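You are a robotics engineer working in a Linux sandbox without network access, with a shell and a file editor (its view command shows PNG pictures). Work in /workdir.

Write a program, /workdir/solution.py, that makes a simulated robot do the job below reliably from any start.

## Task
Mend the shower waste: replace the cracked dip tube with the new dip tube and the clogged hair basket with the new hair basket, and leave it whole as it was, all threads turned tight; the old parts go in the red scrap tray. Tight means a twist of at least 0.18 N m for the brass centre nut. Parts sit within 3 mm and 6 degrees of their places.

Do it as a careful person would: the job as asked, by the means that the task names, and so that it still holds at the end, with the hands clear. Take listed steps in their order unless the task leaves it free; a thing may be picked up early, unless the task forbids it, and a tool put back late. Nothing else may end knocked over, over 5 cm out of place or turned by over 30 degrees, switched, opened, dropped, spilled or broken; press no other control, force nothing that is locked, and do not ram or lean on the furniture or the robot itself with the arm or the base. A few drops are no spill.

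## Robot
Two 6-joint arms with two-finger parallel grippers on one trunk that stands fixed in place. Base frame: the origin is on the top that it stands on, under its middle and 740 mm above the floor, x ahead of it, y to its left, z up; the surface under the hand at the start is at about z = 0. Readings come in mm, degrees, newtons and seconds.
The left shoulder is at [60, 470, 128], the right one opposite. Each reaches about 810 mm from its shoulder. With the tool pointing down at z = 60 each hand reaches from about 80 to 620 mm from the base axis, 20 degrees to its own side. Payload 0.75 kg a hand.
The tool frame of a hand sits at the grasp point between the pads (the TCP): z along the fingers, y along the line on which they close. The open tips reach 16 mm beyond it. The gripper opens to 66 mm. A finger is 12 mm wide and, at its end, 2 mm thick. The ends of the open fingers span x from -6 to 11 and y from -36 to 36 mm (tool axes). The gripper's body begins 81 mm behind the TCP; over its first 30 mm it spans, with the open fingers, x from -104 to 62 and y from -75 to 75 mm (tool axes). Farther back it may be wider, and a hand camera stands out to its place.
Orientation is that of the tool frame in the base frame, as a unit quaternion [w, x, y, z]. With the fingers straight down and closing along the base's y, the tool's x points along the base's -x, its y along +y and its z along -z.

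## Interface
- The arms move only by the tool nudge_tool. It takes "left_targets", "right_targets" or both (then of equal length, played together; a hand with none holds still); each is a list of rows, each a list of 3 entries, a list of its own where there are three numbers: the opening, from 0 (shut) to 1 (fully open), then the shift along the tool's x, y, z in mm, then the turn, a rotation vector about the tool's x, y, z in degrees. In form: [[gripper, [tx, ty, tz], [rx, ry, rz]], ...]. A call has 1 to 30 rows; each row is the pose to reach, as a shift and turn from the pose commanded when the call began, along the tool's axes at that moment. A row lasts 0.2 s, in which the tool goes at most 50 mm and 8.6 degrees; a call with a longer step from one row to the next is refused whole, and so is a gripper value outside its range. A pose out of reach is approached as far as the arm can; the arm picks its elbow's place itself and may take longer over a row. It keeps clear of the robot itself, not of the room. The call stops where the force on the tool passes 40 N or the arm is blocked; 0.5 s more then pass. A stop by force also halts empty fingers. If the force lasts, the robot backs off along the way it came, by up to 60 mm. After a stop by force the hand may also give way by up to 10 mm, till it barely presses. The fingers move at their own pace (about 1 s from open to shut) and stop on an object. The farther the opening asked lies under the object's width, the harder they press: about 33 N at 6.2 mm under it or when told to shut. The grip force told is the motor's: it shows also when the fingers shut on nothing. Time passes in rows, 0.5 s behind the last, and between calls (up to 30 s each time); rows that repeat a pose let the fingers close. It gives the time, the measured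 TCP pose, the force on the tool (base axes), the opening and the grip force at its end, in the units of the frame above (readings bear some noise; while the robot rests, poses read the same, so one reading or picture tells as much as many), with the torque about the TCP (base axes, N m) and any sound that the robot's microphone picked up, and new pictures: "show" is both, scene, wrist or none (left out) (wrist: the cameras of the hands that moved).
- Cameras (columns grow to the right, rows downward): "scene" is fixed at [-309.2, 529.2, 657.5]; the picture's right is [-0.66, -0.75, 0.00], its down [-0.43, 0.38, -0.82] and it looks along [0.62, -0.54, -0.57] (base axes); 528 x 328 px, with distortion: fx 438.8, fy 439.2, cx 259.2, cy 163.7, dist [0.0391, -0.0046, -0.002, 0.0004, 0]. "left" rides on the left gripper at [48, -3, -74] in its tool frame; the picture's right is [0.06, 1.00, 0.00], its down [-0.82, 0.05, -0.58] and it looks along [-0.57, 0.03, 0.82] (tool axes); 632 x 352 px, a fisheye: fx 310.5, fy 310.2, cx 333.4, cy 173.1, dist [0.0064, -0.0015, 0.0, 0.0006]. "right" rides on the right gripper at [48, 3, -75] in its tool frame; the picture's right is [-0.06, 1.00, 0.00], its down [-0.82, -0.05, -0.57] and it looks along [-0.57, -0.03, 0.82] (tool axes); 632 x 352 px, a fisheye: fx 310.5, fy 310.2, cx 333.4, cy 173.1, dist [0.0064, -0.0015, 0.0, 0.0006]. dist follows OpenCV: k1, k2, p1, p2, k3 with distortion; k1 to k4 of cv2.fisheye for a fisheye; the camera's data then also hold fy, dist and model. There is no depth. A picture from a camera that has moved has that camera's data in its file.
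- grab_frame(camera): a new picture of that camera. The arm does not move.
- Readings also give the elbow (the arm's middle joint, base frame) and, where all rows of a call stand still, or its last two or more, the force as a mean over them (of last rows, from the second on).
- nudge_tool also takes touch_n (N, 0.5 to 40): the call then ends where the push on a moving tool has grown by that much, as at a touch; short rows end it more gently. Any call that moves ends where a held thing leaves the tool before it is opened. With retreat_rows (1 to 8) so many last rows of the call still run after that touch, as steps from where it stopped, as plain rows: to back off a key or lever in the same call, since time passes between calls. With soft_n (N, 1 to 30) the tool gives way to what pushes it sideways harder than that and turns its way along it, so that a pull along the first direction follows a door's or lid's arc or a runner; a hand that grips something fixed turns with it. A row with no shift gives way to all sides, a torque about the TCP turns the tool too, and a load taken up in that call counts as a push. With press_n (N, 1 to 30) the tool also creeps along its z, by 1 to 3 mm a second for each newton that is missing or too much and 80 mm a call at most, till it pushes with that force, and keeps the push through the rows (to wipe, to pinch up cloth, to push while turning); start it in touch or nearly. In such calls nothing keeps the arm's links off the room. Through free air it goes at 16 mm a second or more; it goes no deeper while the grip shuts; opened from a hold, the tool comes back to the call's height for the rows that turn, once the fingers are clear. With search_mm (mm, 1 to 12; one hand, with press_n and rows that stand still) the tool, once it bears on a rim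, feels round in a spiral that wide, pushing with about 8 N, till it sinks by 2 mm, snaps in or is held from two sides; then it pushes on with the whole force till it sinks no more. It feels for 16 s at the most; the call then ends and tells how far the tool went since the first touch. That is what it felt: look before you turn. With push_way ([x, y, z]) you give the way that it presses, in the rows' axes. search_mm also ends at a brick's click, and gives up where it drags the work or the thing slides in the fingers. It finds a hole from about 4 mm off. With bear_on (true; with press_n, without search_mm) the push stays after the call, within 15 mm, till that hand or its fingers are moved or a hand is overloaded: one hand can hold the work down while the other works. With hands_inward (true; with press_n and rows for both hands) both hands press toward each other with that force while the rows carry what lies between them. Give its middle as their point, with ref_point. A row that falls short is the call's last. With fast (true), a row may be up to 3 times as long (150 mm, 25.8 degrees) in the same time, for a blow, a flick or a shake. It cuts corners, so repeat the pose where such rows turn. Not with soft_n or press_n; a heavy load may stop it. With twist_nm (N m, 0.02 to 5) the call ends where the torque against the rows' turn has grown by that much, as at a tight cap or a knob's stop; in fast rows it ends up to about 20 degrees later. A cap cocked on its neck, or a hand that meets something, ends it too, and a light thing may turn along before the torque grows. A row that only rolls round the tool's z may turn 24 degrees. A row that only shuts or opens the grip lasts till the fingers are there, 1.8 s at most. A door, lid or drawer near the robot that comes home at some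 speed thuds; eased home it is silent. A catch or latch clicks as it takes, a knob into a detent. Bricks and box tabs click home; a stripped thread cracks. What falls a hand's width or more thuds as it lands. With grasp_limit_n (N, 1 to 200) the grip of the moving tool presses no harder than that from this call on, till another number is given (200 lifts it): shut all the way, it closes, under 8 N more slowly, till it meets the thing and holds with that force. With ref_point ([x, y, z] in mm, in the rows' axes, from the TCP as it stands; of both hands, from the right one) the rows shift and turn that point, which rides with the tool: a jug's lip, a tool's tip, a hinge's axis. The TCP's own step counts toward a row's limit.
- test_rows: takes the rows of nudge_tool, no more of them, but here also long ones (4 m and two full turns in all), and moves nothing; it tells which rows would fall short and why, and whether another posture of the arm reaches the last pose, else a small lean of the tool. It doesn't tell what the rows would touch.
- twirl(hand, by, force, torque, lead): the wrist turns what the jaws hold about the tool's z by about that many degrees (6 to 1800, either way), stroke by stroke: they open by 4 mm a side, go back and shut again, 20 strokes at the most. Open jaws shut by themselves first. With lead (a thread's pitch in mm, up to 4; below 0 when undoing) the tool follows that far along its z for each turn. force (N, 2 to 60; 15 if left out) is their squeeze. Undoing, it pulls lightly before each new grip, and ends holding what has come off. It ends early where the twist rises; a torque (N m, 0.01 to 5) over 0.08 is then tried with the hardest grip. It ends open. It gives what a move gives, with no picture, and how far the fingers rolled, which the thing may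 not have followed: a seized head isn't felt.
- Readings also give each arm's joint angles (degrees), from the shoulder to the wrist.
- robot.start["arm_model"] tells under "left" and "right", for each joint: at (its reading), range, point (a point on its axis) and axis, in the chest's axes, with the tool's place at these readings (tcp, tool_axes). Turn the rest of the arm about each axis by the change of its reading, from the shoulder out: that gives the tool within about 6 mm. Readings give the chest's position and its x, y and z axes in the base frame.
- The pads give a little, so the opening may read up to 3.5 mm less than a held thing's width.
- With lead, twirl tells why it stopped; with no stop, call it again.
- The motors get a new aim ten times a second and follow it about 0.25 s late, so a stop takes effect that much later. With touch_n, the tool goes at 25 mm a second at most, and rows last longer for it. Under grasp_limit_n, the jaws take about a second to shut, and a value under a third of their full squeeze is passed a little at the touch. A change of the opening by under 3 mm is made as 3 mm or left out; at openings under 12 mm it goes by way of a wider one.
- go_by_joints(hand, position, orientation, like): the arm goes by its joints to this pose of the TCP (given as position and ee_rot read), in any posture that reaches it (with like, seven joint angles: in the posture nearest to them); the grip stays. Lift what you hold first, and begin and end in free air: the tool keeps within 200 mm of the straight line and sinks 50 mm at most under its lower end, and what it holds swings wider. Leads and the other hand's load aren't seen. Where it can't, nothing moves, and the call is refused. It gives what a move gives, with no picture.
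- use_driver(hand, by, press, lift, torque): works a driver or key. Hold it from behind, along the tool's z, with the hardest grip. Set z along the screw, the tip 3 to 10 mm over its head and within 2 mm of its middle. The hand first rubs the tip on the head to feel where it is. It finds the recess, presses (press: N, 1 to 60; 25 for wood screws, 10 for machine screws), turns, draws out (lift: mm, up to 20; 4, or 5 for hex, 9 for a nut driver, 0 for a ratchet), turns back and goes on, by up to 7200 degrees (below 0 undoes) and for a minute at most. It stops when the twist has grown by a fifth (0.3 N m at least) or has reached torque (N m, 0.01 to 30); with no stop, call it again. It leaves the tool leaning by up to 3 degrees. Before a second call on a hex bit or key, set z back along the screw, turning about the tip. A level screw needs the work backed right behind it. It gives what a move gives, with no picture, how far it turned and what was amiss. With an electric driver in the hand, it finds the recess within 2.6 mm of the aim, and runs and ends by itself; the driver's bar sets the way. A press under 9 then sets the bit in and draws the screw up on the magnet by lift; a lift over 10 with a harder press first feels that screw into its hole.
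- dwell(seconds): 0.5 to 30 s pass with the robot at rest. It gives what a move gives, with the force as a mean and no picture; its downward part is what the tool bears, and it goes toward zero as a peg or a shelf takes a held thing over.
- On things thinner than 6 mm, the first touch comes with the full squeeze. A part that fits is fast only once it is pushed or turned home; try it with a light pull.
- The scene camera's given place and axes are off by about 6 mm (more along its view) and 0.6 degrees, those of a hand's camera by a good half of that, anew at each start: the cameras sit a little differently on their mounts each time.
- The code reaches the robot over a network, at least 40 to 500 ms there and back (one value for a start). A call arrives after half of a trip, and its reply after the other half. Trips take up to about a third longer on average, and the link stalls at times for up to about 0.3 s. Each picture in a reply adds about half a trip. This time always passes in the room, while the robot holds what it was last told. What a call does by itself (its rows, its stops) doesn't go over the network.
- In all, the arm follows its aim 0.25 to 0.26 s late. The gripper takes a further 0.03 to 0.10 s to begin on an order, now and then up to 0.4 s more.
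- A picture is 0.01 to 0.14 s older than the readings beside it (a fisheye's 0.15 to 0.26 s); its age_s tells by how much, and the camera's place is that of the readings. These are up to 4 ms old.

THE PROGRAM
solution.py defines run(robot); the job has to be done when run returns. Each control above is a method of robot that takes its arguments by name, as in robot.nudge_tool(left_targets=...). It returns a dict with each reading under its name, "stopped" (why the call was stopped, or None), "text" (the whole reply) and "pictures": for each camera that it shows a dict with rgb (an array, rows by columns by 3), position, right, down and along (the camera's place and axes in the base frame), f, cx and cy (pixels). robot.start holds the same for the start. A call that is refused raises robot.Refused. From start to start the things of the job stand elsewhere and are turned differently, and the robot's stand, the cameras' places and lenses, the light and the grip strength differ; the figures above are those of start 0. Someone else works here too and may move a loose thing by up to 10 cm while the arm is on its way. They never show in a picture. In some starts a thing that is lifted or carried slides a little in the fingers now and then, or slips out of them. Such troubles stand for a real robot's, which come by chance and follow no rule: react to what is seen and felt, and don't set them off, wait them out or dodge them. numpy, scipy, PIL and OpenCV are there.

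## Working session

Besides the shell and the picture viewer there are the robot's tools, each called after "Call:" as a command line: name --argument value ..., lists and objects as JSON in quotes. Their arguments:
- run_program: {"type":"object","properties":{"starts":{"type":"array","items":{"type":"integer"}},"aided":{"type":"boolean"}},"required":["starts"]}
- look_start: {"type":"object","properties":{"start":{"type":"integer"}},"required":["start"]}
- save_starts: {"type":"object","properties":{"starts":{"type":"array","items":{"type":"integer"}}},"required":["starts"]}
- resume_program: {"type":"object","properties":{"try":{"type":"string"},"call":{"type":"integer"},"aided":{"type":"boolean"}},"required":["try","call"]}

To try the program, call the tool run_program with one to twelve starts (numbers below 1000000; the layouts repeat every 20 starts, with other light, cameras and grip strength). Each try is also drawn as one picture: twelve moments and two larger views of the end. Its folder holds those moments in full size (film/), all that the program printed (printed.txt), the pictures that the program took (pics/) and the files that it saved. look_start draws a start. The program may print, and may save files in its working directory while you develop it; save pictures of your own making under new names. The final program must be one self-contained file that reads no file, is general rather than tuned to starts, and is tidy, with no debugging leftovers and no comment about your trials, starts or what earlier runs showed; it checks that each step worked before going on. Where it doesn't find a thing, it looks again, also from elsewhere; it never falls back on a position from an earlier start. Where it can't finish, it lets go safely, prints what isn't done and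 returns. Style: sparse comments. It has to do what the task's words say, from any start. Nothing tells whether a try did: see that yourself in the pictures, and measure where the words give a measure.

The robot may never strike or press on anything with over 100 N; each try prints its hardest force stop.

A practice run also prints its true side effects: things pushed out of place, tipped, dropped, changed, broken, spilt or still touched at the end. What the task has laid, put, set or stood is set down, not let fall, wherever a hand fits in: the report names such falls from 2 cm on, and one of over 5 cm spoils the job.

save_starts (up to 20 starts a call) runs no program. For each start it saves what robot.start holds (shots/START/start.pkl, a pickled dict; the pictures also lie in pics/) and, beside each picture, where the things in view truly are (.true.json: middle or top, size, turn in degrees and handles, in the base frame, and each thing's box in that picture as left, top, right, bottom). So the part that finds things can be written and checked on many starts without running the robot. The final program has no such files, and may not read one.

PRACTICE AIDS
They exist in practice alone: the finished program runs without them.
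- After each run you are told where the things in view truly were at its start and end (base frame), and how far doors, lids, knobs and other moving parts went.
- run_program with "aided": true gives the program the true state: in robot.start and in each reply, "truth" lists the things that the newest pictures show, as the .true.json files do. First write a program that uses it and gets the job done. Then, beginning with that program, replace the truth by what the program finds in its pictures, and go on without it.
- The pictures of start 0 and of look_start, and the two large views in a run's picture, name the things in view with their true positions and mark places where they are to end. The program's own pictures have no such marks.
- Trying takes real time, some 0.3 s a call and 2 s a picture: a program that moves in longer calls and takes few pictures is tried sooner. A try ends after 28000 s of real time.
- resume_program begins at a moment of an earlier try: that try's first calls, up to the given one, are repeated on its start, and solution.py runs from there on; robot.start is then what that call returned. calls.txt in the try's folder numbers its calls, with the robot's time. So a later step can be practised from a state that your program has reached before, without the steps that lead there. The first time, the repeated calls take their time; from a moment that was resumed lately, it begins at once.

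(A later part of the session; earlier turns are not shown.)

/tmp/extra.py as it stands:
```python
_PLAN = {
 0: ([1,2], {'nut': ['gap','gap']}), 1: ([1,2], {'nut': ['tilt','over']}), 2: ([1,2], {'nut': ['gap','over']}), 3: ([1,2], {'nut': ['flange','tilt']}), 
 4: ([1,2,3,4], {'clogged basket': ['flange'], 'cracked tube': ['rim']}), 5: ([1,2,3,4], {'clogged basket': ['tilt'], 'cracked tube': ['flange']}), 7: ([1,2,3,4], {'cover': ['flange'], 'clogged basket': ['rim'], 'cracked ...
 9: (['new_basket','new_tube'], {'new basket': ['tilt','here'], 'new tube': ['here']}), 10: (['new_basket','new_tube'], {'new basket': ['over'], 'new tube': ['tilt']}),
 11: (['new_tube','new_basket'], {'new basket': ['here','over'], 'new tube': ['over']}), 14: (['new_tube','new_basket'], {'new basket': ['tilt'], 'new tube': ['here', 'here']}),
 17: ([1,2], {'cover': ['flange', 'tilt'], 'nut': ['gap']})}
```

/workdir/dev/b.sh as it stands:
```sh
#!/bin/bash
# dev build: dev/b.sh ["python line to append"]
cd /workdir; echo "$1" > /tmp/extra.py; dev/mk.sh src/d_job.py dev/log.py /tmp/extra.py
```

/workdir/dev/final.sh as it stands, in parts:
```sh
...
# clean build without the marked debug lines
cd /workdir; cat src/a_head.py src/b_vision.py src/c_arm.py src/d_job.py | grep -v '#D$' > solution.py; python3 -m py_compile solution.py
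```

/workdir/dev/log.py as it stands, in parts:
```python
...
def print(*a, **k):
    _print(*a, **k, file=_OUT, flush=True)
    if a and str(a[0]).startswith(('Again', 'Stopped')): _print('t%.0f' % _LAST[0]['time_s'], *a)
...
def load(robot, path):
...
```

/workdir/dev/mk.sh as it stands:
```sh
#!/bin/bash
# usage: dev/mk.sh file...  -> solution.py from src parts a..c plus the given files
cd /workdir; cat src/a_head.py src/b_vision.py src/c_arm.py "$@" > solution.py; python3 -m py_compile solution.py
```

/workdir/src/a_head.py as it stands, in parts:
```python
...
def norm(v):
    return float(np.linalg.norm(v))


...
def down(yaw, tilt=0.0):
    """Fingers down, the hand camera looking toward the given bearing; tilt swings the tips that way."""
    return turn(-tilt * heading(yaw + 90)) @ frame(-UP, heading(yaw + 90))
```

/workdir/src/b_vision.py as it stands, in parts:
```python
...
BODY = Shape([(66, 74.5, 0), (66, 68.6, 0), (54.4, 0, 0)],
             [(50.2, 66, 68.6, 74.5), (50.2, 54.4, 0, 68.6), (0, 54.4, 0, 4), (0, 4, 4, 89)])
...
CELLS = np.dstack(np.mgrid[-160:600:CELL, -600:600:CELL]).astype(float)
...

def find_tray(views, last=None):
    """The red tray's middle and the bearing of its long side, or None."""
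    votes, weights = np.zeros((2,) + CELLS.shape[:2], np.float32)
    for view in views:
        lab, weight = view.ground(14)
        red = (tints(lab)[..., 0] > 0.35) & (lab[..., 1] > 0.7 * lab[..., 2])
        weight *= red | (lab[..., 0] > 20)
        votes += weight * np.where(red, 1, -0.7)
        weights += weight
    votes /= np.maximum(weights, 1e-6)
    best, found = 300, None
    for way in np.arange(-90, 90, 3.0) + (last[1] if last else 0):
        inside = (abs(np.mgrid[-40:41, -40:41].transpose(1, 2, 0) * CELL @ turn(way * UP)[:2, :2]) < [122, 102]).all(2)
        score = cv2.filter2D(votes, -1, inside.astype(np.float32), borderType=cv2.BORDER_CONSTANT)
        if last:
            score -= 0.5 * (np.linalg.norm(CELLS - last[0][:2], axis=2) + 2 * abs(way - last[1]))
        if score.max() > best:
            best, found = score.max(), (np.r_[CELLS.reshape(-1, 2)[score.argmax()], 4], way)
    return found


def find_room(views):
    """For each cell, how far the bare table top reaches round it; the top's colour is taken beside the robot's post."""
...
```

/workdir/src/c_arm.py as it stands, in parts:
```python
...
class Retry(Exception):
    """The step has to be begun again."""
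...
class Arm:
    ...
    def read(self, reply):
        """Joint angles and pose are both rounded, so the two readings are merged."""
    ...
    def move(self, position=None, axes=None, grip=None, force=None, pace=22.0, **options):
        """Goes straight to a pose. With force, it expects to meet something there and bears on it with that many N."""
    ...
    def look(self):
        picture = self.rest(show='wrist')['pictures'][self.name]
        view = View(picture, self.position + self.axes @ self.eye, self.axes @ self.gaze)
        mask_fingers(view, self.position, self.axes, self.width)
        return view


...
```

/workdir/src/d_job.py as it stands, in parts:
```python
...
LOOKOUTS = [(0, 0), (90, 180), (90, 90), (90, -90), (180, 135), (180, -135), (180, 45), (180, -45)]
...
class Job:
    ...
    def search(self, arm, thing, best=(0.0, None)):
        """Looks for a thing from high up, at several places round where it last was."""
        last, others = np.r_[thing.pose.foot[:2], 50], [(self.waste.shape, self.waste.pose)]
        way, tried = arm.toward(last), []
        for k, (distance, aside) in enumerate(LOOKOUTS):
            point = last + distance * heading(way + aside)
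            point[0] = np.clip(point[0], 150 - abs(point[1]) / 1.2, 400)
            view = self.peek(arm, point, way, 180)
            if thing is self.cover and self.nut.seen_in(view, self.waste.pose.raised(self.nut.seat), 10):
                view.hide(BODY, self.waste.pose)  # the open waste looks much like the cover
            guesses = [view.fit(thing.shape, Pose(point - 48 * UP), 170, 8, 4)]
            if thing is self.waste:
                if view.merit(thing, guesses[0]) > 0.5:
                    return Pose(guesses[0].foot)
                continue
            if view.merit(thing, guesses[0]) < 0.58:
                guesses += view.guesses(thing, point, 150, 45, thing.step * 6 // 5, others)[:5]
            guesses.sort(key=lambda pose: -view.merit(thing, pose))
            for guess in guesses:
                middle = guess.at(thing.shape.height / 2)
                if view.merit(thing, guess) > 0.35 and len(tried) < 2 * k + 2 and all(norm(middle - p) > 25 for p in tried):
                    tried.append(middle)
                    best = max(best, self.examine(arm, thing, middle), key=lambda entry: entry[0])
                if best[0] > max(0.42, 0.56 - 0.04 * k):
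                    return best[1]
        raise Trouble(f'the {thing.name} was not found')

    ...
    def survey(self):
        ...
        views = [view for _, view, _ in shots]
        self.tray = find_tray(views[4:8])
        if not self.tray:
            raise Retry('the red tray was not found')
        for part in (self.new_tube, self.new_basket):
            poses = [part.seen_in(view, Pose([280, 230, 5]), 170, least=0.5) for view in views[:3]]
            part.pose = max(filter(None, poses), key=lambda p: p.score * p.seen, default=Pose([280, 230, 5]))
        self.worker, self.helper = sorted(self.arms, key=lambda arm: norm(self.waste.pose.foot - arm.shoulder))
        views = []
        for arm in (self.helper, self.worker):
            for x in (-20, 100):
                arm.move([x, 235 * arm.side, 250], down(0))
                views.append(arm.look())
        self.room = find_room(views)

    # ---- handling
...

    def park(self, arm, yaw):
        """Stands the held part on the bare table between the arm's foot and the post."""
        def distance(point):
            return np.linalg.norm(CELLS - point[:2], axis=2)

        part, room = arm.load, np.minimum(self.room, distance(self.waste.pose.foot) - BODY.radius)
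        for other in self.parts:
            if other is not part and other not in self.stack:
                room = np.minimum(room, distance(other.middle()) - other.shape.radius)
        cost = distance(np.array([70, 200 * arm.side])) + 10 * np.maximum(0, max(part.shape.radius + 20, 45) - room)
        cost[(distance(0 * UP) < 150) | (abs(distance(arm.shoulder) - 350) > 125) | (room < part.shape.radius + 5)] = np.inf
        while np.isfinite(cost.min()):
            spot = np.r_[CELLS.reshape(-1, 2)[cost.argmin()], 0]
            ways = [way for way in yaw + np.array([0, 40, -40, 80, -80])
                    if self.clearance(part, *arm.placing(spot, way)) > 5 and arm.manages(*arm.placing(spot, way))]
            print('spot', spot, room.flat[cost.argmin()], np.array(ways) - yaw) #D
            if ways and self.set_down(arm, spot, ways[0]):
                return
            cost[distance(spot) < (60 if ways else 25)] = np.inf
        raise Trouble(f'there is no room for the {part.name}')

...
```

View /tmp/m.png

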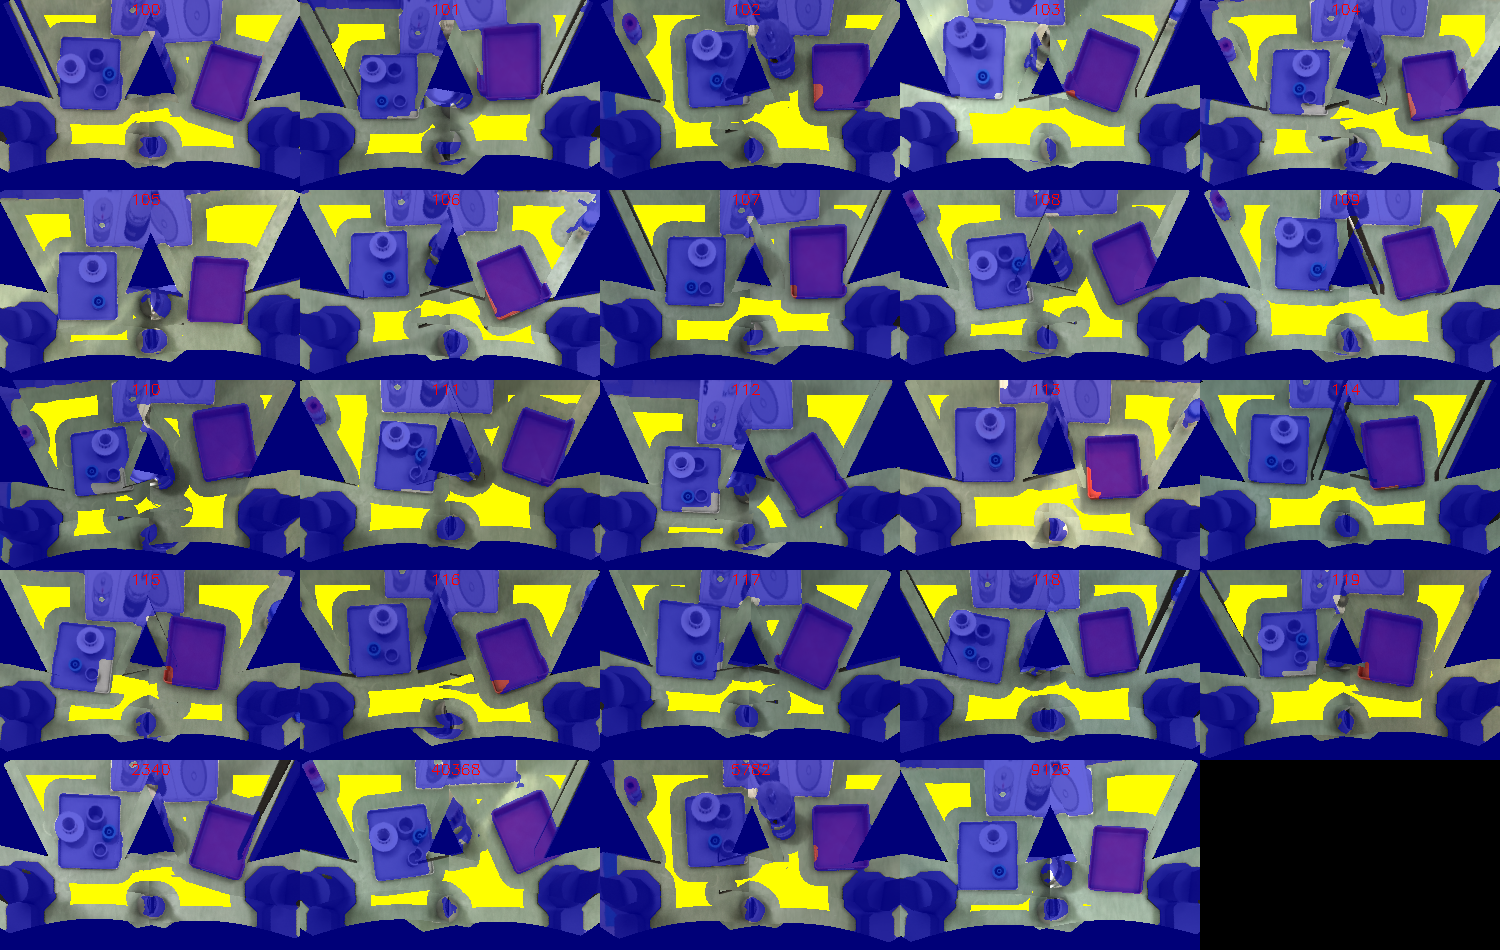

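```bash
cd /workdir; cat > dev/edit.py <<'E'
def edit(p,pairs):
    s=open(p).read()
    for a,b in pairs:
        assert s.count(a)==1,(a,s.count(a)); s=s.replace(a,b)
    open(p,'w').write(s)
E
python3 - <<'E'
exec(open('dev/edit.py').read())
edit('src/d_job.py',[('''        views = []
        for arm in (self.helper, self.worker):
            for x in (-20, 100):
                arm.move([x, 235 * arm.side, 250], down(0))
                views.append(arm.look())
        self.room = find_room(views)
''','''        self.room = np.maximum(*[self.map_room(arm, shift) for arm in (self.helper, self.worker)])
        if np.isinf(self.parking(self.worker, self.cover).min()):
            raise Retry('no free place was found on the table')

    def map_room(self, arm, shift):
        views = []
        for x, tilt in ((-20, -20), (20, 0), (120, 0)):
            arm.move(shift + [x, 235 * arm.side, 250], down(0, tilt))
            views.append(arm.look())
        return find_room(views)
'''),
('''    def park(self, arm, yaw):
        """Stands the held part on the bare table between the arm's foot and the post."""
        def distance(point):
            return np.linalg.norm(CELLS - point[:2], axis=2)

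        part, room = arm.load, np.minimum(self.room, distance(self.waste.pose.foot) - BODY.radius)
''','''    def parking(self, arm, part):
        """What it costs to stand the part on each cell; the bare table between the arm's foot and the post is best."""
        room = np.minimum(self.room, distance(self.waste.pose.foot) - BODY.radius)
'''),
('''(room < part.shape.radius + 5)] = np.inf
        while''','''(room < part.shape.radius + 5)] = np.inf
        return cost

    def park(self, arm, yaw):
        part, cost = arm.load, self.parking(arm, arm.load)
        while'''),
("print('spot', spot, room.flat[cost.argmin()], np.array(ways) - yaw)","print('spot', spot, self.room.flat[cost.argmin()], np.array(ways) - yaw)")])
edit('src/b_vision.py',[('''def find_tray(views''','''def distance(point):
    return np.linalg.norm(CELLS - point[:2], axis=2)


def find_tray(views'''),
("np.linalg.norm(CELLS - last[0][:2], axis=2)","distance(last[0])")])
edit('src/d_job.py',[("for k, (distance, aside) in enumerate(LOOKOUTS):\n            point = last + distance * heading","for k, (radius, aside) in enumerate(LOOKOUTS):\n            point = last + radius * heading")])
E
grep -n "distance" src/*.py; dev/b.sh
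```

```text
src/b_vision.py:299:def distance(point):
src/b_vision.py:318:            score -= 0.5 * (distance(last[0]) + 2 * abs(way - last[1]))
src/b_vision.py:332:    return cv2.distanceTransform(np.pad(bare, 1), cv2.DIST_L2, 5)[1:-1, 1:-1] * CELL
src/d_job.py:377:        room = np.minimum(self.room, distance(self.waste.pose.foot) - BODY.radius)
src/d_job.py:380:                room = np.minimum(room, distance(other.middle()) - other.shape.radius)
src/d_job.py:381:        cost = distance(np.array([70, 200 * arm.side])) + 10 * np.maximum(0, max(part.shape.radius + 20, 45) - room)
src/d_job.py:382:        cost[(distance(0 * UP) < 150) | (abs(distance(arm.shoulder) - 350) > 125) | (room < part.shape.radius + 5)] = np.inf
src/d_job.py:394:            cost[distance(spot) < (60 if ways else 25)] = np.inf
```

Call:
run_program --starts '[9125,45,32,31,33,34,35,36,37,38,39,47]' --aided true

```text
start 9125: the program ran to its end; ended at 770 s after 426 calls; force stops 0; side effects: none; picture: runs/045_start9125/film.png
truly, at the start (base frame, mm): shower waste body middle [158.0, -14.0, 45.0], turned -94.0 degrees; new dip tube middle [266.0, 227.0, 30.0], turned -90.0 degrees; new hair basket middle [151.0, 206.0, 21.0], turned -90.0 degrees; chrome waste cover middle [148.0, -13.0, 90.0], turned -94.0 degrees; red scrap tray top [183.0, -254.0, 4.0], turned -99.0 degrees; shower waste leaflet middle [483.0, 43.0, 133.0], turned -90.0 degrees; waste spares tray middle [221.0, 247.0, 19.0], turned -90.0 degrees; red scrap tray middle [183.0, -254.0, 14.0], turned -99.0 degrees; thread tape reel middle [362.0, 557.0, 23.0], turned -90.0 degrees; thread tape reel middle [360.0, 560.0, 8.0], turned -90.0 degrees
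truly, at the end (base frame, mm): shower waste body middle [156.0, -18.0, 45.0], turned -94.0 degrees; new dip tube middle [146.0, -17.0, 42.0], turned -123.0 degrees; new hair basket middle [146.0, -18.0, 60.0], turned -101.0 degrees; brass centre nut middle [146.0, -18.0, 82.0], turned -116.0 degrees; chrome waste cover middle [146.0, -18.0, 90.0], turned -94.0 degrees; cracked dip tube middle [221.0, -251.0, 28.0], turned -122.0 degrees; clogged hair basket middle [130.0, -238.0, 19.0], turned -101.0 degrees; red scrap tray top [183.0, -254.0, 4.0], turned -99.0 degrees; red scrap tray middle [183.0, -254.0, 14.0], turned -99.0 degrees; waste spares tray middle [221.0, 247.0, 19.0], turned -90.0 degrees; tap grease tub middle [380.0, -560.0, 20.0], turned -110.0 degrees

start 45: the program ran to its end; ended at 841 s after 433 calls; force stops 0; side effects: none; picture: runs/045_start45/film.png
truly, at the start (base frame, mm): shower waste body middle [158.0, -14.0, 45.0], turned -94.0 degrees; new dip tube middle [266.0, 227.0, 30.0], turned -90.0 degrees; new hair basket middle [151.0, 206.0, 21.0], turned -90.0 degrees; chrome waste cover middle [148.0, -13.0, 90.0], turned -94.0 degrees; red scrap tray top [183.0, -254.0, 4.0], turned -99.0 degrees; shower waste leaflet middle [483.0, 43.0, 133.0], turned -90.0 degrees; red scrap tray middle [183.0, -254.0, 14.0], turned -99.0 degrees; waste spares tray middle [221.0, 247.0, 19.0], turned -90.0 degrees
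truly, at the end (base frame, mm): shower waste body middle [158.0, -14.0, 45.0], turned -94.0 degrees; new dip tube middle [148.0, -13.0, 42.0], turned -126.0 degrees; new hair basket middle [148.0, -12.0, 60.0], turned -98.0 degrees; brass centre nut middle [148.0, -13.0, 82.0], turned -109.0 degrees; chrome waste cover middle [148.0, -13.0, 90.0], turned -94.0 degrees; cracked dip tube middle [212.0, -247.0, 28.0], turned -122.0 degrees; clogged hair basket middle [131.0, -239.0, 19.0], turned -103.0 degrees; red scrap tray top [183.0, -254.0, 4.0], turned -99.0 degrees; red scrap tray middle [183.0, -254.0, 14.0], turned -99.0 degrees; waste spares tray middle [221.0, 248.0, 19.0], turned -90.0 degrees; tap grease tub middle [380.0, -560.0, 20.0], turned -110.0 degrees
t455 Again: the new tube got away.

start 32: the program ran to its end; ended at 724 s after 428 calls; force stops 0; side effects: none; picture: runs/045_start32/film.png
truly, at the start (base frame, mm): shower waste body middle [201.0, 6.0, 45.0], turned -86.0 degrees; new dip tube middle [261.0, 274.0, 29.0], turned -119.0 degrees; new hair basket middle [146.0, 245.0, 19.0], turned 126.0 degrees; chrome waste cover middle [191.0, 6.0, 90.0], turned -86.0 degrees; red scrap tray top [197.0, -252.0, 4.0], turned -59.0 degrees; tap grease tub middle [380.0, -560.0, 20.0], turned -110.0 degrees; waste spares tray middle [225.0, 235.0, 19.0], turned -90.0 degrees; shower waste leaflet middle [480.0, 13.0, 133.0], turned -90.0 degrees; red scrap tray middle [197.0, -252.0, 14.0], turned -59.0 degrees
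truly, at the end (base frame, mm): shower waste body middle [200.0, 6.0, 45.0], turned -86.0 degrees; chrome waste cover middle [189.0, 5.0, 90.0], turned -86.0 degrees; cracked dip tube middle [242.0, -217.0, 28.0], turned -105.0 degrees; clogged hair basket middle [158.0, -274.0, 19.0], turned -97.0 degrees; red scrap tray top [197.0, -252.0, 4.0], turned -59.0 degrees; red scrap tray middle [197.0, -252.0, 14.0], turned -59.0 degrees; waste spares tray middle [225.0, 235.0, 19.0], turned -90.0 degrees; thread tape reel middle [362.0, 557.0, 23.0], turned -90.0 degrees; tap grease tub middle [380.0, -560.0, 20.0], turned -110.0 degrees; thread tape reel middle [360.0, 560.0, 8.0], turned -90.0 degrees

start 31: the program ran to its end; ended at 735 s after 440 calls; force stops 0; side effects: none; picture: runs/045_start31/film.png
truly, at the start (base frame, mm): shower waste body middle [252.0, -57.0, 45.0], turned -78.0 degrees; new dip tube middle [345.0, 211.0, 29.0], turned 2.0 degrees; new hair basket middle [281.0, 117.0, 19.0], turned 164.0 degrees; chrome waste cover middle [242.0, -59.0, 90.0], turned -78.0 degrees; red scrap tray top [311.0, -333.0, 4.0], turned -109.0 degrees; red scrap tray middle [311.0, -333.0, 14.0], turned -109.0 degrees; waste spares tray middle [291.0, 168.0, 19.0], turned -96.0 degrees; shower waste leaflet middle [570.0, 50.0, 133.0], turned -92.0 degrees
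truly, at the end (base frame, mm): shower waste body middle [254.0, -54.0, 45.0], turned -79.0 degrees; new dip tube middle [245.0, -57.0, 42.0], turned -28.0 degrees; new hair basket middle [245.0, -57.0, 60.0], turned 104.0 degrees; brass centre nut middle [244.0, -56.0, 82.0], turned -102.0 degrees; chrome waste cover middle [244.0, -56.0, 90.0], turned -79.0 degrees; cracked dip tube middle [363.0, -344.0, 28.0], turned -122.0 degrees; clogged hair basket middle [266.0, -319.0, 19.0], turned -108.0 degrees; red scrap tray top [311.0, -333.0, 4.0], turned -109.0 degrees; red scrap tray middle [311.0, -333.0, 14.0], turned -109.0 degrees; waste spares tray middle [291.0, 168.0, 19.0], turned -96.0 degrees; thread tape reel middle [462.0, 507.0, 23.0], turned -90.0 degrees; thread tape reel middle [460.0, 510.0, 8.0], turned -90.0 degrees

start 33: the program ran to its end; ended at 831 s after 464 calls; force stops 0; side effects: none; picture: runs/045_start33/film.png
truly, at the start (base frame, mm): shower waste body middle [348.0, 12.0, 45.0], turned -106.0 degrees; new dip tube middle [361.0, 246.0, 30.0], turned -91.0 degrees; new hair basket middle [246.0, 228.0, 21.0], turned -91.0 degrees; chrome waste cover middle [338.0, 15.0, 90.0], turned -106.0 degrees; cracked dip tube middle [338.0, 15.0, 42.0], turned -106.0 degrees; red scrap tray top [271.0, -235.0, 4.0], turned -83.0 degrees; waste spares tray middle [317.0, 267.0, 19.0], turned -91.0 degrees; red scrap tray middle [271.0, -235.0, 14.0], turned -83.0 degrees; shower waste leaflet middle [571.0, 3.0, 133.0], turned -90.0 degrees
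truly, at the end (base frame, mm): shower waste body middle [346.0, 14.0, 45.0], turned -108.0 degrees; new dip tube middle [337.0, 17.0, 42.0], turned -115.0 degrees; new hair basket middle [337.0, 17.0, 60.0], turned -101.0 degrees; chrome waste cover middle [336.0, 17.0, 90.0], turned -106.0 degrees; cracked dip tube middle [325.0, -220.0, 28.0], turned -123.0 degrees; clogged hair basket middle [219.0, -236.0, 19.0], turned -113.0 degrees; red scrap tray top [271.0, -235.0, 4.0], turned -83.0 degrees; red scrap tray middle [271.0, -235.0, 14.0], turned -83.0 degrees; waste spares tray middle [317.0, 267.0, 19.0], turned -91.0 degrees; tap grease tub middle [480.0, -510.0, 20.0], turned -110.0 degrees

start 34: the program ran to its end; ended at 829 s after 426 calls; force stops 0; side effects: none; picture: runs/045_start34/film.png
truly, at the start (base frame, mm): shower waste body middle [365.0, 11.0, 45.0], turned -93.0 degrees; new dip tube middle [358.0, 238.0, 30.0], turned -95.0 degrees; new hair basket middle [253.0, 290.0, 19.0], turned 153.0 degrees; chrome waste cover middle [354.0, 12.0, 90.0], turned -93.0 degrees; red scrap tray top [275.0, -191.0, 4.0], turned -84.0 degrees; waste spares tray middle [315.0, 262.0, 19.0], turned -95.0 degrees; red scrap tray middle [275.0, -191.0, 14.0], turned -84.0 degrees; shower waste leaflet middle [577.0, 0.0, 133.0], turned -92.0 degrees
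truly, at the end (base frame, mm): shower waste body middle [363.0, 10.0, 45.0], turned -86.0 degrees; new dip tube middle [353.0, 9.0, 42.0], turned -116.0 degrees; new hair basket middle [352.0, 9.0, 60.0], turned -115.0 degrees; chrome waste cover middle [352.0, 9.0, 90.0], turned -92.0 degrees; cracked dip tube middle [312.0, -180.0, 28.0], turned -96.0 degrees; clogged hair basket middle [230.0, -191.0, 19.0], turned -86.0 degrees; red scrap tray top [275.0, -191.0, 4.0], turned -84.0 degrees; red scrap tray middle [275.0, -191.0, 14.0], turned -84.0 degrees; waste spares tray middle [315.0, 262.0, 19.0], turned -95.0 degrees; thread tape reel middle [462.0, 557.0, 23.0], turned -90.0 degrees

start 35: the program ran to its end; ended at 838 s after 419 calls; force stops 0; side effects: none; picture: runs/045_start35/film.png
truly, at the start (base frame, mm): shower waste body middle [294.0, 8.0, 45.0], turned -87.0 degrees; new dip tube middle [307.0, 240.0, 30.0], turned -95.0 degrees; new hair basket middle [220.0, 293.0, 19.0], turned 1.0 degrees; chrome waste cover middle [284.0, 7.0, 90.0], turned -87.0 degrees; red scrap tray top [255.0, -202.0, 4.0], turned -97.0 degrees; red scrap tray middle [255.0, -202.0, 14.0], turned -97.0 degrees; shower waste leaflet middle [521.0, 53.0, 133.0], turned -91.0 degrees; waste spares tray middle [264.0, 264.0, 19.0], turned -95.0 degrees
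truly, at the end (base frame, mm): shower waste body middle [294.0, 9.0, 45.0], turned -86.0 degrees; new dip tube middle [284.0, 9.0, 42.0], turned -117.0 degrees; new hair basket middle [284.0, 9.0, 60.0], turned -18.0 degrees; chrome waste cover middle [284.0, 9.0, 90.0], turned -87.0 degrees; cracked dip tube middle [307.0, -197.0, 28.0], turned -103.0 degrees; clogged hair basket middle [213.0, -179.0, 19.0], turned -70.0 degrees; red scrap tray top [255.0, -202.0, 4.0], turned -97.0 degrees; waste spares tray middle [264.0, 264.0, 19.0], turned -95.0 degrees; red scrap tray middle [255.0, -202.0, 14.0], turned -97.0 degrees; tap grease tub middle [430.0, -510.0, 20.0], turned -110.0 degrees; thread tape reel middle [412.0, 607.0, 23.0], turned -90.0 degrees; thread tape reel middle [410.0, 610.0, 8.0], turned -90.0 degrees

start 36: the program ran to its end; ended at 776 s after 463 calls; force stops 0; side effects: none; picture: runs/045_start36/film.png
truly, at the start (base frame, mm): shower waste body middle [354.0, 11.0, 45.0], turned -100.0 degrees; new dip tube middle [356.0, 234.0, 30.0], turned -89.0 degrees; new hair basket middle [261.0, 275.0, 19.0], turned -158.0 degrees; chrome waste cover middle [344.0, 13.0, 90.0], turned -100.0 degrees; clogged hair basket middle [344.0, 13.0, 60.0], turned -100.0 degrees; red scrap tray top [265.0, -251.0, 4.0], turned -73.0 degrees; waste spares tray middle [310.0, 254.0, 19.0], turned -89.0 degrees; red scrap tray middle [265.0, -251.0, 14.0], turned -73.0 degrees; shower waste leaflet middle [569.0, 4.0, 133.0], turned -93.0 degrees
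truly, at the end (base frame, mm): shower waste body middle [356.0, 8.0, 45.0], turned -100.0 degrees; new dip tube middle [347.0, 10.0, 42.0], turned -109.0 degrees; new hair basket middle [346.0, 11.0, 60.0], turned -150.0 degrees; chrome waste cover middle [346.0, 10.0, 90.0], turned -101.0 degrees; cracked dip tube middle [316.0, -222.0, 28.0], turned -116.0 degrees; clogged hair basket middle [221.0, -257.0, 19.0], turned -108.0 degrees; red scrap tray top [265.0, -251.0, 4.0], turned -73.0 degrees; red scrap tray middle [265.0, -251.0, 14.0], turned -73.0 degrees; waste spares tray middle [310.0, 254.0, 19.0], turned -89.0 degrees; thread tape reel middle [462.0, 557.0, 23.0], turned -90.0 degrees; thread tape reel middle [460.0, 560.0, 8.0], turned -90.0 degrees

start 37: the program ran to its end; ended at 841 s after 416 calls; force stops 0; side effects: none; picture: runs/045_start37/film.png
truly, at the start (base frame, mm): shower waste body middle [263.0, -2.0, 45.0], turned -113.0 degrees; new dip tube middle [320.0, 215.0, 30.0], turned -90.0 degrees; new hair basket middle [205.0, 195.0, 21.0], turned -90.0 degrees; chrome waste cover middle [254.0, 3.0, 90.0], turned -113.0 degrees; red scrap tray top [254.0, -267.0, 4.0], turned -116.0 degrees; waste spares tray middle [275.0, 235.0, 19.0], turned -90.0 degrees; red scrap tray middle [254.0, -267.0, 14.0], turned -116.0 degrees; shower waste leaflet middle [522.0, -5.0, 133.0], turned -90.0 degrees
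truly, at the end (base frame, mm): shower waste body middle [261.0, -5.0, 45.0], turned -111.0 degrees; new dip tube middle [251.0, -1.0, 42.0], turned -114.0 degrees; new hair basket middle [251.0, -1.0, 60.0], turned -98.0 degrees; chrome waste cover middle [251.0, -2.0, 90.0], turned -117.0 degrees; cracked dip tube middle [295.0, -274.0, 28.0], turned -134.0 degrees; clogged hair basket middle [210.0, -236.0, 19.0], turned -123.0 degrees; red scrap tray top [254.0, -267.0, 4.0], turned -116.0 degrees; red scrap tray middle [254.0, -267.0, 14.0], turned -116.0 degrees; waste spares tray middle [275.0, 235.0, 19.0], turned -90.0 degrees; thread tape reel middle [412.0, 557.0, 23.0], turned -90.0 degrees; thread tape reel middle [410.0, 560.0, 8.0], turned -90.0 degrees; tap grease tub middle [430.0, -560.0, 20.0], turned -110.0 degrees

start 38: the program ran to its end; ended at 777 s after 443 calls; force stops 0; side effects: none; picture: runs/045_start38/film.png
truly, at the start (base frame, mm): shower waste body middle [249.0, 43.0, 45.0], turned -109.0 degrees; new dip tube middle [362.0, 328.0, 28.0], turned -102.0 degrees; new hair basket middle [256.0, 302.0, 19.0], turned -82.0 degrees; chrome waste cover middle [240.0, 46.0, 90.0], turned -109.0 degrees; red scrap tray top [308.0, -236.0, 4.0], turned -83.0 degrees; red scrap tray middle [308.0, -236.0, 14.0], turned -83.0 degrees; waste spares tray middle [297.0, 279.0, 19.0], turned -99.0 degrees; shower waste leaflet middle [569.0, 90.0, 133.0], turned -89.0 degrees
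truly, at the end (base frame, mm): shower waste body middle [251.0, 41.0, 45.0], turned -108.0 degrees; new dip tube middle [241.0, 44.0, 42.0], turned -144.0 degrees; chrome waste cover middle [241.0, 44.0, 90.0], turned -108.0 degrees; cracked dip tube middle [367.0, -215.0, 28.0], turned -139.0 degrees; clogged hair basket middle [264.0, -235.0, 19.0], turned -131.0 degrees; red scrap tray top [308.0, -236.0, 4.0], turned -83.0 degrees; waste spares tray middle [297.0, 279.0, 19.0], turned -99.0 degrees; red scrap tray middle [308.0, -236.0, 14.0], turned -83.0 degrees; tap grease tub middle [480.0, -510.0, 20.0], turned -110.0 degrees

start 39: the program ran to its end; ended at 860 s after 416 calls; force stops 0; side effects: none; picture: runs/045_start39/film.png
truly, at the start (base frame, mm): shower waste body middle [268.0, 22.0, 45.0], turned -97.0 degrees; new dip tube middle [326.0, 303.0, 28.0], turned 13.0 degrees; new hair basket middle [319.0, 187.0, 19.0], turned -78.0 degrees; chrome waste cover middle [257.0, 23.0, 90.0], turned -97.0 degrees; red scrap tray top [260.0, -191.0, 4.0], turned -100.0 degrees; waste spares tray middle [325.0, 235.0, 19.0], turned -90.0 degrees; shower waste leaflet middle [573.0, -36.0, 133.0], turned -91.0 degrees; red scrap tray middle [260.0, -191.0, 14.0], turned -100.0 degrees; thread tape reel middle [462.0, 557.0, 23.0], turned -90.0 degrees; thread tape reel middle [460.0, 560.0, 8.0], turned -90.0 degrees
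truly, at the end (base frame, mm): shower waste body middle [269.0, 19.0, 45.0], turned -97.0 degrees; new dip tube middle [259.0, 20.0, 42.0], turned -22.0 degrees; new hair basket middle [259.0, 20.0, 60.0], turned -143.0 degrees; chrome waste cover middle [259.0, 20.0, 90.0], turned -98.0 degrees; cracked dip tube middle [304.0, -188.0, 28.0], turned -117.0 degrees; clogged hair basket middle [216.0, -171.0, 19.0], turned -103.0 degrees; red scrap tray top [260.0, -191.0, 4.0], turned -100.0 degrees; red scrap tray middle [260.0, -191.0, 14.0], turned -100.0 degrees; waste spares tray middle [325.0, 235.0, 19.0], turned -90.0 degrees; thread tape reel middle [462.0, 557.0, 23.0], turned -90.0 degrees; thread tape reel middle [460.0, 560.0, 8.0], turned -90.0 degrees; tap grease tub middle [480.0, -560.0, 20.0], turned -110.0 degrees

start 47: the program ran to its end; ended at 796 s after 471 calls; force stops 0; side effects: none; picture: runs/045_start47/film.png
truly, at the start (base frame, mm): shower waste body middle [275.0, -14.0, 45.0], turned -49.0 degrees; new dip tube middle [317.0, 214.0, 30.0], turned -91.0 degrees; new hair basket middle [200.0, 250.0, 19.0], turned -39.0 degrees; chrome waste cover middle [268.0, -20.0, 90.0], turned -49.0 degrees; red scrap tray top [252.0, -265.0, 4.0], turned -92.0 degrees; shower waste leaflet middle [522.0, -66.0, 133.0], turned -89.0 degrees; waste spares tray middle [272.0, 235.0, 19.0], turned -91.0 degrees; red scrap tray middle [252.0, -265.0, 14.0], turned -92.0 degrees
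truly, at the end (base frame, mm): shower waste body middle [270.0, -20.0, 45.0], turned -47.0 degrees; new dip tube middle [263.0, -26.0, 42.0], turned -115.0 degrees; new hair basket middle [263.0, -27.0, 60.0], turned -27.0 degrees; brass centre nut middle [262.0, -27.0, 82.0], turned -71.0 degrees; chrome waste cover middle [262.0, -27.0, 90.0], turned -49.0 degrees; cracked dip tube middle [304.0, -256.0, 28.0], turned -71.0 degrees; clogged hair basket middle [201.0, -264.0, 19.0], turned -59.0 degrees; red scrap tray top [252.0, -265.0, 4.0], turned -92.0 degrees; red scrap tray middle [252.0, -265.0, 14.0], turned -92.0 degrees; waste spares tray middle [272.0, 235.0, 19.0], turned -91.0 degrees; thread tape reel middle [412.0, 557.0, 23.0], turned -90.0 degrees; thread tape reel middle [410.0, 560.0, 8.0], turned -90.0 degrees; tap grease tub middle [430.0, -560.0, 20.0], turned -110.0 degrees
```

```bash
cd /workdir; for d in runs/045_*; do echo "== $d"; grep -E "^survey|^spot|search|^examined|^twists|still on|Again|  ! " $d/dev.txt | grep -v "heard: \(pop\|snap\|click\)" | cut -c1-170 | grep -v "the torque against\|twist" ; grep "^twists\| twists" $d/dev.txt | sed 's/.*twists/twists/' ; echo "pecks $(grep -c '^peck' $d/dev.txt) pulls $(grep -c '^pull' $d/dev.txt) ledges $(grep -c '^ledge' $d/dev.txt) push $(grep -c '^push' $d/dev.txt)"; done
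```

```text
== runs/045_start31
survey 0.59 [6, 7]
spot [  68. -200.    0.] 153.38918 [  0.  40. -40.  80.]
spot [ 144. -132.    0.] 70.38759 [  0.  40. -40.]
  ! 214 407.1 left stopped in row 3 (left hand): the force on the tool changed by as much as was asked; the commanded pose now lies on the row's line, as far along as the
84.1 83.5 82.7 81.9 81.2 80.5 79.8 78.9 78.3 77.5 76.7 76.1 75.2   ! 368 651.3 right stopped in row 12 (right hand): the torque grew by the amount asked; the commanded po
twists [ 0 14 16 20 18 12 14  2 12 23 24 20 29 29 32]
twists [ 0  8 12 14 26 32 40 36]
pecks 4 pulls 2 ledges 1 push 3
== runs/045_start32
survey 0.64 [6, 6]
spot [ 12. 216.   0.] 80.0 [  0.  40. -40. -80.]
spot [-68. 152.   0.] 47.1504 [  0.  40. -40. -80.]
83.9 83.2 82.6 82.1 81.2 80.6 79.9 79.1 78.4 77.8 77.3 76.5 75.7   ! 377 656.5 left stopped in row 18 (left hand): the torque grew by the amount asked; the commanded pose
twists [ 0 16 25 23 30 31 38 40]
pecks 4 pulls 2 ledges 1 push 4
== runs/045_start33
survey 0.63 [4, 4]
spot [ 68. 200.   0.] 107.17518 [  0.  40. -40.  80. -80.]
spot [148. 136.   0.] 51.175194 [  0.  40. -40.  80. -80.]
83.7 83.2 82.2 81.8 81.0 80.3 79.6 79.0 78.4 77.6 76.8 76.2 75.5   ! 394 736.5 left stopped in row 13 (left hand): the torque grew by the amount asked; the commanded pose
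twists [ 0 13 21 21 25 21 15  6  1 16 19 22 25 23 33]
twists [ 0  7 13 13 34 41]
pecks 5 pulls 1 ledges 1 push 2
== runs/045_start34
survey 0.66 [5, 4]
  ! 59 138.3 left stopped in row 5 (left hand): the force on the tool changed by as much as was asked; the commanded pose now lies on the row's line, as far along as the 
spot [ 68. 200.   0.] 106.39998 [  0.  40. -40.  80. -80.]
spot [152. 140.   0.] 50.399994 [  0.  40. -40.  80. -80.]
  ! 217 469.8 left stopped in row 3 (left hand): the force on the tool changed by as much as was asked; the commanded pose now lies on the row's line, as far along as the
  ! 244 516.4 left stopped in row 3 (left hand): the force on the tool changed by as much as was asked; the commanded pose now lies on the row's line, as far along as the
  ! 275 566.4 left stopped in row 3 (left hand): the force on the tool changed by as much as was asked; the commanded pose now lies on the row's line, as far along as the
83.7 83.1 82.3 81.4 80.8 80.2 79.6 78.8 78.1 77.6 76.8 76.2 75.6   ! 373 746.0 left stopped in row 15 (left hand): the torque grew by the amount asked; the commanded pose
  ! 408 801.5 left stopped in row 3 (left hand): the force on the tool changed by as much as was asked; the commanded pose now lies on the row's line, as far along as the
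  ! 410 804.1 left stopped in row 4 (left hand): the force on the tool changed by as much as was asked; the commanded pose now lies on the row's line, as far along as the
twists [ 0  6  3 18 21 23 28 30 37 39]
pecks 4 pulls 2 ledges 1 push 3
== runs/045_start35
survey 0.67 [7, 5]
spot [ 48. 200.   0.] 80.0 [  0.  40. -40. -80.]
spot [128. 132.   0.] 47.1504 [  0.  40. -40.  80. -80.]
84.0 83.2 82.5 81.7 81.4 80.6 79.9 79.0 78.4 77.7 76.9 76.4 75.8   ! 368 756.2 left stopped in row 14 (left hand): the torque grew by the amount asked; the commanded pose
twists [ 0  8 -4 12 16 26 25 32 38 38]
pecks 4 pulls 2 ledges 2 push 4
== runs/045_start36
survey 0.64 [5, 3]
spot [ 68. 200.   0.] 103.98758 [  0.  40. -40.  80. -80.]
spot [120. 112.   0.] 74.30079 [  0.  40. -40.  80. -80.]
  ! 216 423.4 left stopped in row 3 (left hand): the force on the tool changed by as much as was asked; the commanded pose now lies on the row's line, as far along as the
84.1 83.5 82.8 81.8 81.1 80.6 79.7 79.2 78.6 77.8 77.0 76.3 75.8   ! 394 690.2 left stopped in row 16 (left hand): the torque grew by the amount asked; the commanded pose
  ! 446 753.3 left stopped in row 4 (left hand): the force on the tool changed by as much as was asked; the commanded pose now lies on the row's line, as far along as the
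  ! 448 755.5 left stopped in row 4 (left hand): the force on the tool changed by as much as was asked; the commanded pose now lies on the row's line, as far along as the
twists [ 0 12 14 27 27 27 25 17 15 12 -7  8 21 25 26]
twists [ 0  5 -6  9 19 34 38]
pecks 4 pulls 2 ledges 1 push 3
== runs/045_start37
survey 0.68 [7, 7]
spot [  68. -200.    0.] 81.500786 [  0.  40. -40.  80. -80.]
spot [ 136. -124.    0.] 61.51319 [  0.  40. -40.  80. -80.]
83.9 83.2 82.6 82.0 81.1 80.5 79.8 79.2 78.3 77.6 76.9 76.4 75.6   ! 366 761.2 right stopped in row 13 (right hand): the torque grew by the amount asked; the commanded po
twists [ 0  5  6 11 12 18 22 26 26 32 36 38]
pecks 4 pulls 2 ledges 1 push 3
== runs/045_start38
survey 0.56 [6, 5]
spot [ 68. 200.   0.] 92.0 [  0.  40. -40. -80.]
spot [148. 136.   0.] 55.1504 [  0.  40. -40. -80.]
84.0 83.3 82.5 81.9 81.1 80.4 79.7 79.0 78.3 77.8 77.0 76.4 75.7   ! 392 706.7 left stopped in row 15 (left hand): the torque grew by the amount asked; the commanded pose
twists [ 0  8  6 15 25 22 28 30 40 43]
pecks 4 pulls 2 ledges 1 push 2
== runs/045_start39
survey 0.76 [7, 5]
spot [ 68. 200.   0.] 124.0 [  0.  40. -40. -80.]
spot [128. 116.   0.] 67.15039 [  0.  40. -40.  80. -80.]
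84.0 83.3 82.6 81.8 81.0 80.4 79.8 79.0 78.4 77.7 77.0 76.4 75.8   ! 371 783.0 left stopped in row 17 (left hand): the torque grew by the amount asked; the commanded pose
twists [ 0 18 25 28 34 42]
pecks 4 pulls 2 ledges 1 push 3
== runs/045_start45
survey 0.64 [6, 6]
spot [   0. -192.    0.] 78.36279 [  0.  40. -40.  80.]
spot [ -60. -276.    0.] 82.36279 [  0.  40. -40.  80.]
  ! 206 423.0 left heard: thud | stopped in row 5 (left hand): the held thing left the tool; the commanded pose is now the measured one
210 t428 search left new tube
examined 0.7 (array([269.2, 229.7,  29. ]), 0)
Again: the new tube got away.
83.9 83.4 82.7 81.8 81.1 80.4 79.7 79.1 78.5 77.7 77.0 76.3 75.5   ! 383 768.0 right stopped in row 13 (right hand): the torque grew by the amount asked; the commanded po
twists [ 0 13 14 17 22 25 31 33 39 47]
pecks 4 pulls 2 ledges 1 push 3
== runs/045_start47
survey 0.7 [6, 5]
spot [  60. -200.    0.] 80.0 [  0.  40. -40.  80.]
spot [ 124. -120.    0.] 52.725594 [  0.  40. -40.  80. -80.]
  ! 222 433.2 left stopped in row 3 (left hand): the force on the tool changed by as much as was asked; the commanded pose now lies on the row's line, as far along as the
84.1 83.5 82.8 82.1 81.3 80.6 79.9 79.2 78.6 77.8 77.0 76.3 75.6   ! 395 703.2 right stopped in row 13 (right hand): the torque grew by the amount asked; the commanded po
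twists [ 0 16 24 24 20 17  7  8  5 11 27 28 25 29 26]
twists [ 0  4 12 29 33 36 27 28 20 12 20  5 14 23 30]
pecks 5 pulls 2 ledges 1 push 2
== runs/045_start9125
survey 0.65 [6, 6]
spot [   0. -192.    0.] 78.36279 [  0.  40. -40.  80.]
spot [ -64. -276.    0.] 84.0 [  0.  40. -40.  80.]
83.9 83.2 82.6 81.9 81.0 80.4 79.8 79.1 78.5 77.6 76.8 76.1 75.4   ! 370 693.0 right stopped in row 15 (right hand): the torque grew by the amount asked; the commanded po
twists [ 0  9 15  6  8 14 20 23 29 32 34 43]
pecks 4 pulls 2 ledges 2 push 3
```

```bash
cd /workdir; cat > dev/t_nut.py <<'E'
import pickle,glob,sys,re,numpy as np
for d in sorted(sum((glob.glob(p+'*') for p in sys.argv[1:]),[]),key=lambda d:int(d.split('start')[1])%20):
    try: L=pickle.load(open(d+'/log.pkl','rb'))
    except Exception: continue
    txt=open(d+'/dev.txt').read(); tw=re.findall(r'twists (\[.*\])',txt)
    if not tw: continue
    seq=[]
    for e in L:
        T={t['name']:t for t in e['truth'] or [] if 'centre' in t}
        if 'brass centre nut' in T and 'shower waste body' in T:
            n,b=T['brass centre nut'],T['shower waste body']
            if abs(n['centre'][2]-82.5)<1.1: seq.append((round(e['t']),int((n['yaw']-b['yaw']+180)%360-180),int(b['yaw'])))
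    first=[s[1] for s in seq if s[0]<260][:2]; last=[s[1:] for s in seq if s[0]>450]
    k=[]; [k.append(x) for x in last if not k or k[-1]!=x]
    print(d[5:].ljust(14),first,k[-4:],' '.join(tw))
E
python3 dev/t_nut.py runs/037_ runs/038_ runs/039_ runs/040_ runs/045_
```

```text
037_start0     [0, 0] [(-61, -95), (96, -95), (5, -95), (-10, -97)] [ 0  9 16 23 29 31 36 39]
038_start1     [0, 0] [(75, -76), (-6, -76), (-24, -76), (-25, -77)] [ 0 15 24 26 32 25 22 19 12  2 13 21 27 23 33] [ 0  8  5 16 25 37 39]
037_start2     [0, 0] [(-71, -69), (90, -69), (-8, -69), (-18, -69)] [ 0 14 -2  8 18 23 26 29 34 39]
040_start22    [0, 0] [(-57, -70), (103, -70), (23, -70), (6, -71)] [ 0  6  4  8 12 16 15 22 24 24 32 38 36]
037_start3     [0, 0] [(-56, -130), (107, -129), (16, -129), (3, -130)] [ 0 11  3  6 15 14 22 26 32 34 39]
037_start4     [0, 0] [(-98, -76), (63, -76), (-22, -76), (-33, -76)] [ 0 10 22 22 26 30 36 32 32 38  3  6 16 18 24]
037_start5     [0, 0] [(-73, -94), (88, -94), (-9, -94), (-20, -95)] [ 0 14 18 14  8  2 12 18 26 28 36 34]
045_start45    [0, 0] [(-80, -93), (80, -93), (2, -93), (-15, -94)] [ 0 13 14 17 22 25 31 33 39 47]
045_start9125  [0, 0] [(-73, -93), (88, -93), (-7, -93), (-22, -94)] [ 0  9 15  6  8 14 20 23 29 32 34 43]
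038_start6     [0, 0] [(-64, -61), (97, -61), (10, -61), (-3, -62)] [ 0  1 13 15 19 23 23 29 36 37]
040_start26    [0, 0] [(-65, -60), (98, -60), (6, -60), (-7, -60)] [ 0  6 -7  8 19 18 26 30 33 41 46]
038_start7     [0, 0] [(-75, -47), (84, -47), (-14, -47), (-28, -48)] [ 0 12 15 23 30 35 40]
045_start47    [0, 0] [(74, -46), (-7, -46), (-22, -46), (-24, -47)] [ 0 16 24 24 20 17  7  8  5 11 27 28 25 29 26] [ 0  4 12 29 33 36 27 28 20 12 20  5 14 23 30]
038_start8     [0, 0] [(-76, -59), (86, -59), (-4, -59), (-13, -59)] [ 0 21 25 30 39 41]
040_start28    [0, 0] [(-84, -59), (78, -59), (-3, -59), (-15, -60)] [ 0 20 20 18 30 32 44 38]
037_start9     [0, 0] [(-81, -89), (80, -89), (-17, -89), (-27, -89)] [ 0 17 14 11  4 18 22 24 30 35 36]
037_start10    [0, 0] [(-85, -60), (75, -60), (8, -60), (-5, -61)] [ 0 14 20 25 26 30 25 18 12 12  4 16 26 31 36]
038_start11    [1, 1] [(-85, -77), (75, -77), (-8, -77), (-26, -78)] [ 0 14 18 24 34 28 32 20 24 10 15 28 30 36 30]
045_start31    [0, 0] [(76, -78), (-1, -78), (-22, -79), (-23, -79)] [ 0 14 16 20 18 12 14  2 12 23 24 20 29 29 32] [ 0  8 12 14 26 32 40 36]
038_start12    [0, 0] [(-45, -85), (116, -85), (27, -85), (14, -86)] [ 0 12  4 13 21 20 27 32 39 34]
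045_start32    [0, 0] [(-45, -85), (118, -85), (4, -85), (-7, -86)] [ 0 16 25 23 30 31 38 40]
038_start13    [0, 0] [(103, -107), (8, -108), (-8, -108), (-10, -109)] [ 0 11 18 24 30 29 31 26 22 20 11  4  6 20 26] [ 0 11  0  2 22 31 43 42]
045_start33    [0, 0] [(95, -106), (12, -106), (-6, -107), (-7, -108)] [ 0 13 21 21 25 21 15  6  1 16 19 22 25 23 33] [ 0  7 13 13 34 41]
045_start34    [0, 0] [(-66, -86), (98, -86), (4, -86), (-9, -86)] [ 0  6  3 18 21 23 28 30 37 39]
038_start15    [0, 0] [(-69, -85), (93, -85), (-8, -85), (-20, -86)] [ 0 18 22 18 15 12  0 10 24 30 32 38 42]
045_start35    [0, 0] [(-74, -85), (88, -85), (0, -85), (-12, -86)] [ 0  8 -4 12 16 26 25 32 38 38]
038_start16    [0, 0] [(-57, -100), (104, -100), (-2, -100), (-14, -100)] [ 0 19 21 28 36 35]
045_start36    [0, 0] [(103, -99), (1, -99), (-14, -100), (-15, -100)] [ 0 12 14 27 27 27 25 17 15 12 -7  8 21 25 26] [ 0  5 -6  9 19 34 38]
045_start37    [0, 0] [(-68, -111), (91, -111), (13, -111), (-3, -111)] [ 0  5  6 11 12 18 22 26 26 32 36 38]
038_start18    [0, 0] [(-43, -108), (122, -109), (25, -109), (12, -109)] [ 0  8 10 17 17 23 26 30 33 34 32 30 25 19 23]
045_start38    [0, 0] [(-49, -108), (113, -108), (21, -108), (11, -108)] [ 0  8  6 15 25 22 28 30 40 43]
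040_start19    [0, 0] [(-62, -96), (100, -96), (9, -96), (-4, -96)] [ 0  5 -9  9 18 16 25 31 29 35 40]
045_start39    [0, 0] [(-61, -96), (103, -96), (-6, -96), (-17, -97)] [ 0 18 25 28 34 42]
```

```bash
cd /workdir; cat dev/slip.py; echo "_SLIP.update(per=1,p=0.5)" >/tmp/extra.py; dev/mk.sh src/d_job.py dev/log.py dev/slip.py /tmp/extra.py
```

```text
# forced slips
import random as _rnd
_SLIP = dict(n={}, due=None, rng=None, per=1, p=1.0, mean=5.0)
_take = Job.take
def _taken(self, arm, part, *a, **k):
    r = _take(self, arm, part, *a, **k)
    arm_slip(arm, part)
    return r
def arm_slip(arm, part):
    if _SLIP['rng'] is None: _SLIP['rng'] = _rnd.Random(int(abs(arm.position[0]) * 1000))
    n = _SLIP['n'].get(part.name, 0)
    _SLIP['due'] = None
    if n < _SLIP['per'] and _SLIP['rng'].random() < _SLIP['p']:
        _SLIP.update(due=min(14, _SLIP['rng'].expovariate(1 / _SLIP['mean'])), z=arm.position[2] + (30 if part.name == 'cover' else 15), t=None)
Job.take = _taken
_lift_out = Job.lift_out
def _lifted(self, arm, part):
    if part is self.nut: arm_slip(arm, part)
    return _lift_out(self, arm, part)
Job.lift_out = _lifted
_send2 = Arm.send
def _slipping(self, aims, **k):
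    S = _SLIP
    if self.load and S['due'] is not None:
        if S['t'] is None and self.position[2] > S['z']: S['t'] = self.reply['time_s']
        if S['t'] is not None:
            row = int((S['t'] + S['due'] - self.reply['time_s']) / 0.2)
            if row < len(aims) - 1 and self.load not in _JOB[0].stack:
                row = max(row, 0); S['due'] = None
                S['n'][self.load.name] = S['n'].get(self.load.name, 0) + 1
                aims = aims[:row + 4]
                p, a = aims[0]
                rows = [[0.0 if i < row else min(1, (self.load.width + 12) / 66), ((q - p) @ a).tolist(), turn_of(a.T @ b).tolist()] for i, (q, b) in enumerate(aims[1:])]
                self.read(self.robot.nudge_tool(**{self.name + '_targets': (rows + rows[-1:] * 2)[:30]}))
                print('  SLIP', self.load.name, self.held().foot)
                self.move.__func__(self, self.position + 25 * UP) if False else None
                self.reply['stopped'] = 'slip'; self.forced = True
                return self.reply
    return _send2(self, aims, **k)
Arm.send = _slipping
_move = Arm.move
def _moved(self, *a, **k):
    load = self.load
    self.forced = False
    r = _move(self, *a, **k)
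    if self.forced and self.load:
        self.load = None; load.pose = self.held()
        raise Lost(self, load)
    return r
Arm.move = _moved
_rest = Arm.rest
def _rested(self, *a, **k):
    if getattr(self, 'forced', False) and self.load: self.grip = min(1, (self.load.width + 12) / 66)
    return _rest(self, *a, **k)
Arm.rest = _rested
_JOB = [None]
_init = Job.__init__
def _inited(self, robot):
    _init(self, robot); _JOB[0] = self
Job.__init__ = _inited
def true_of(arm, part):
    return next((t for t in arm.reply.get('truth', []) if 'centre' in t and t['name'] == TRUE[part.name]), None)
```

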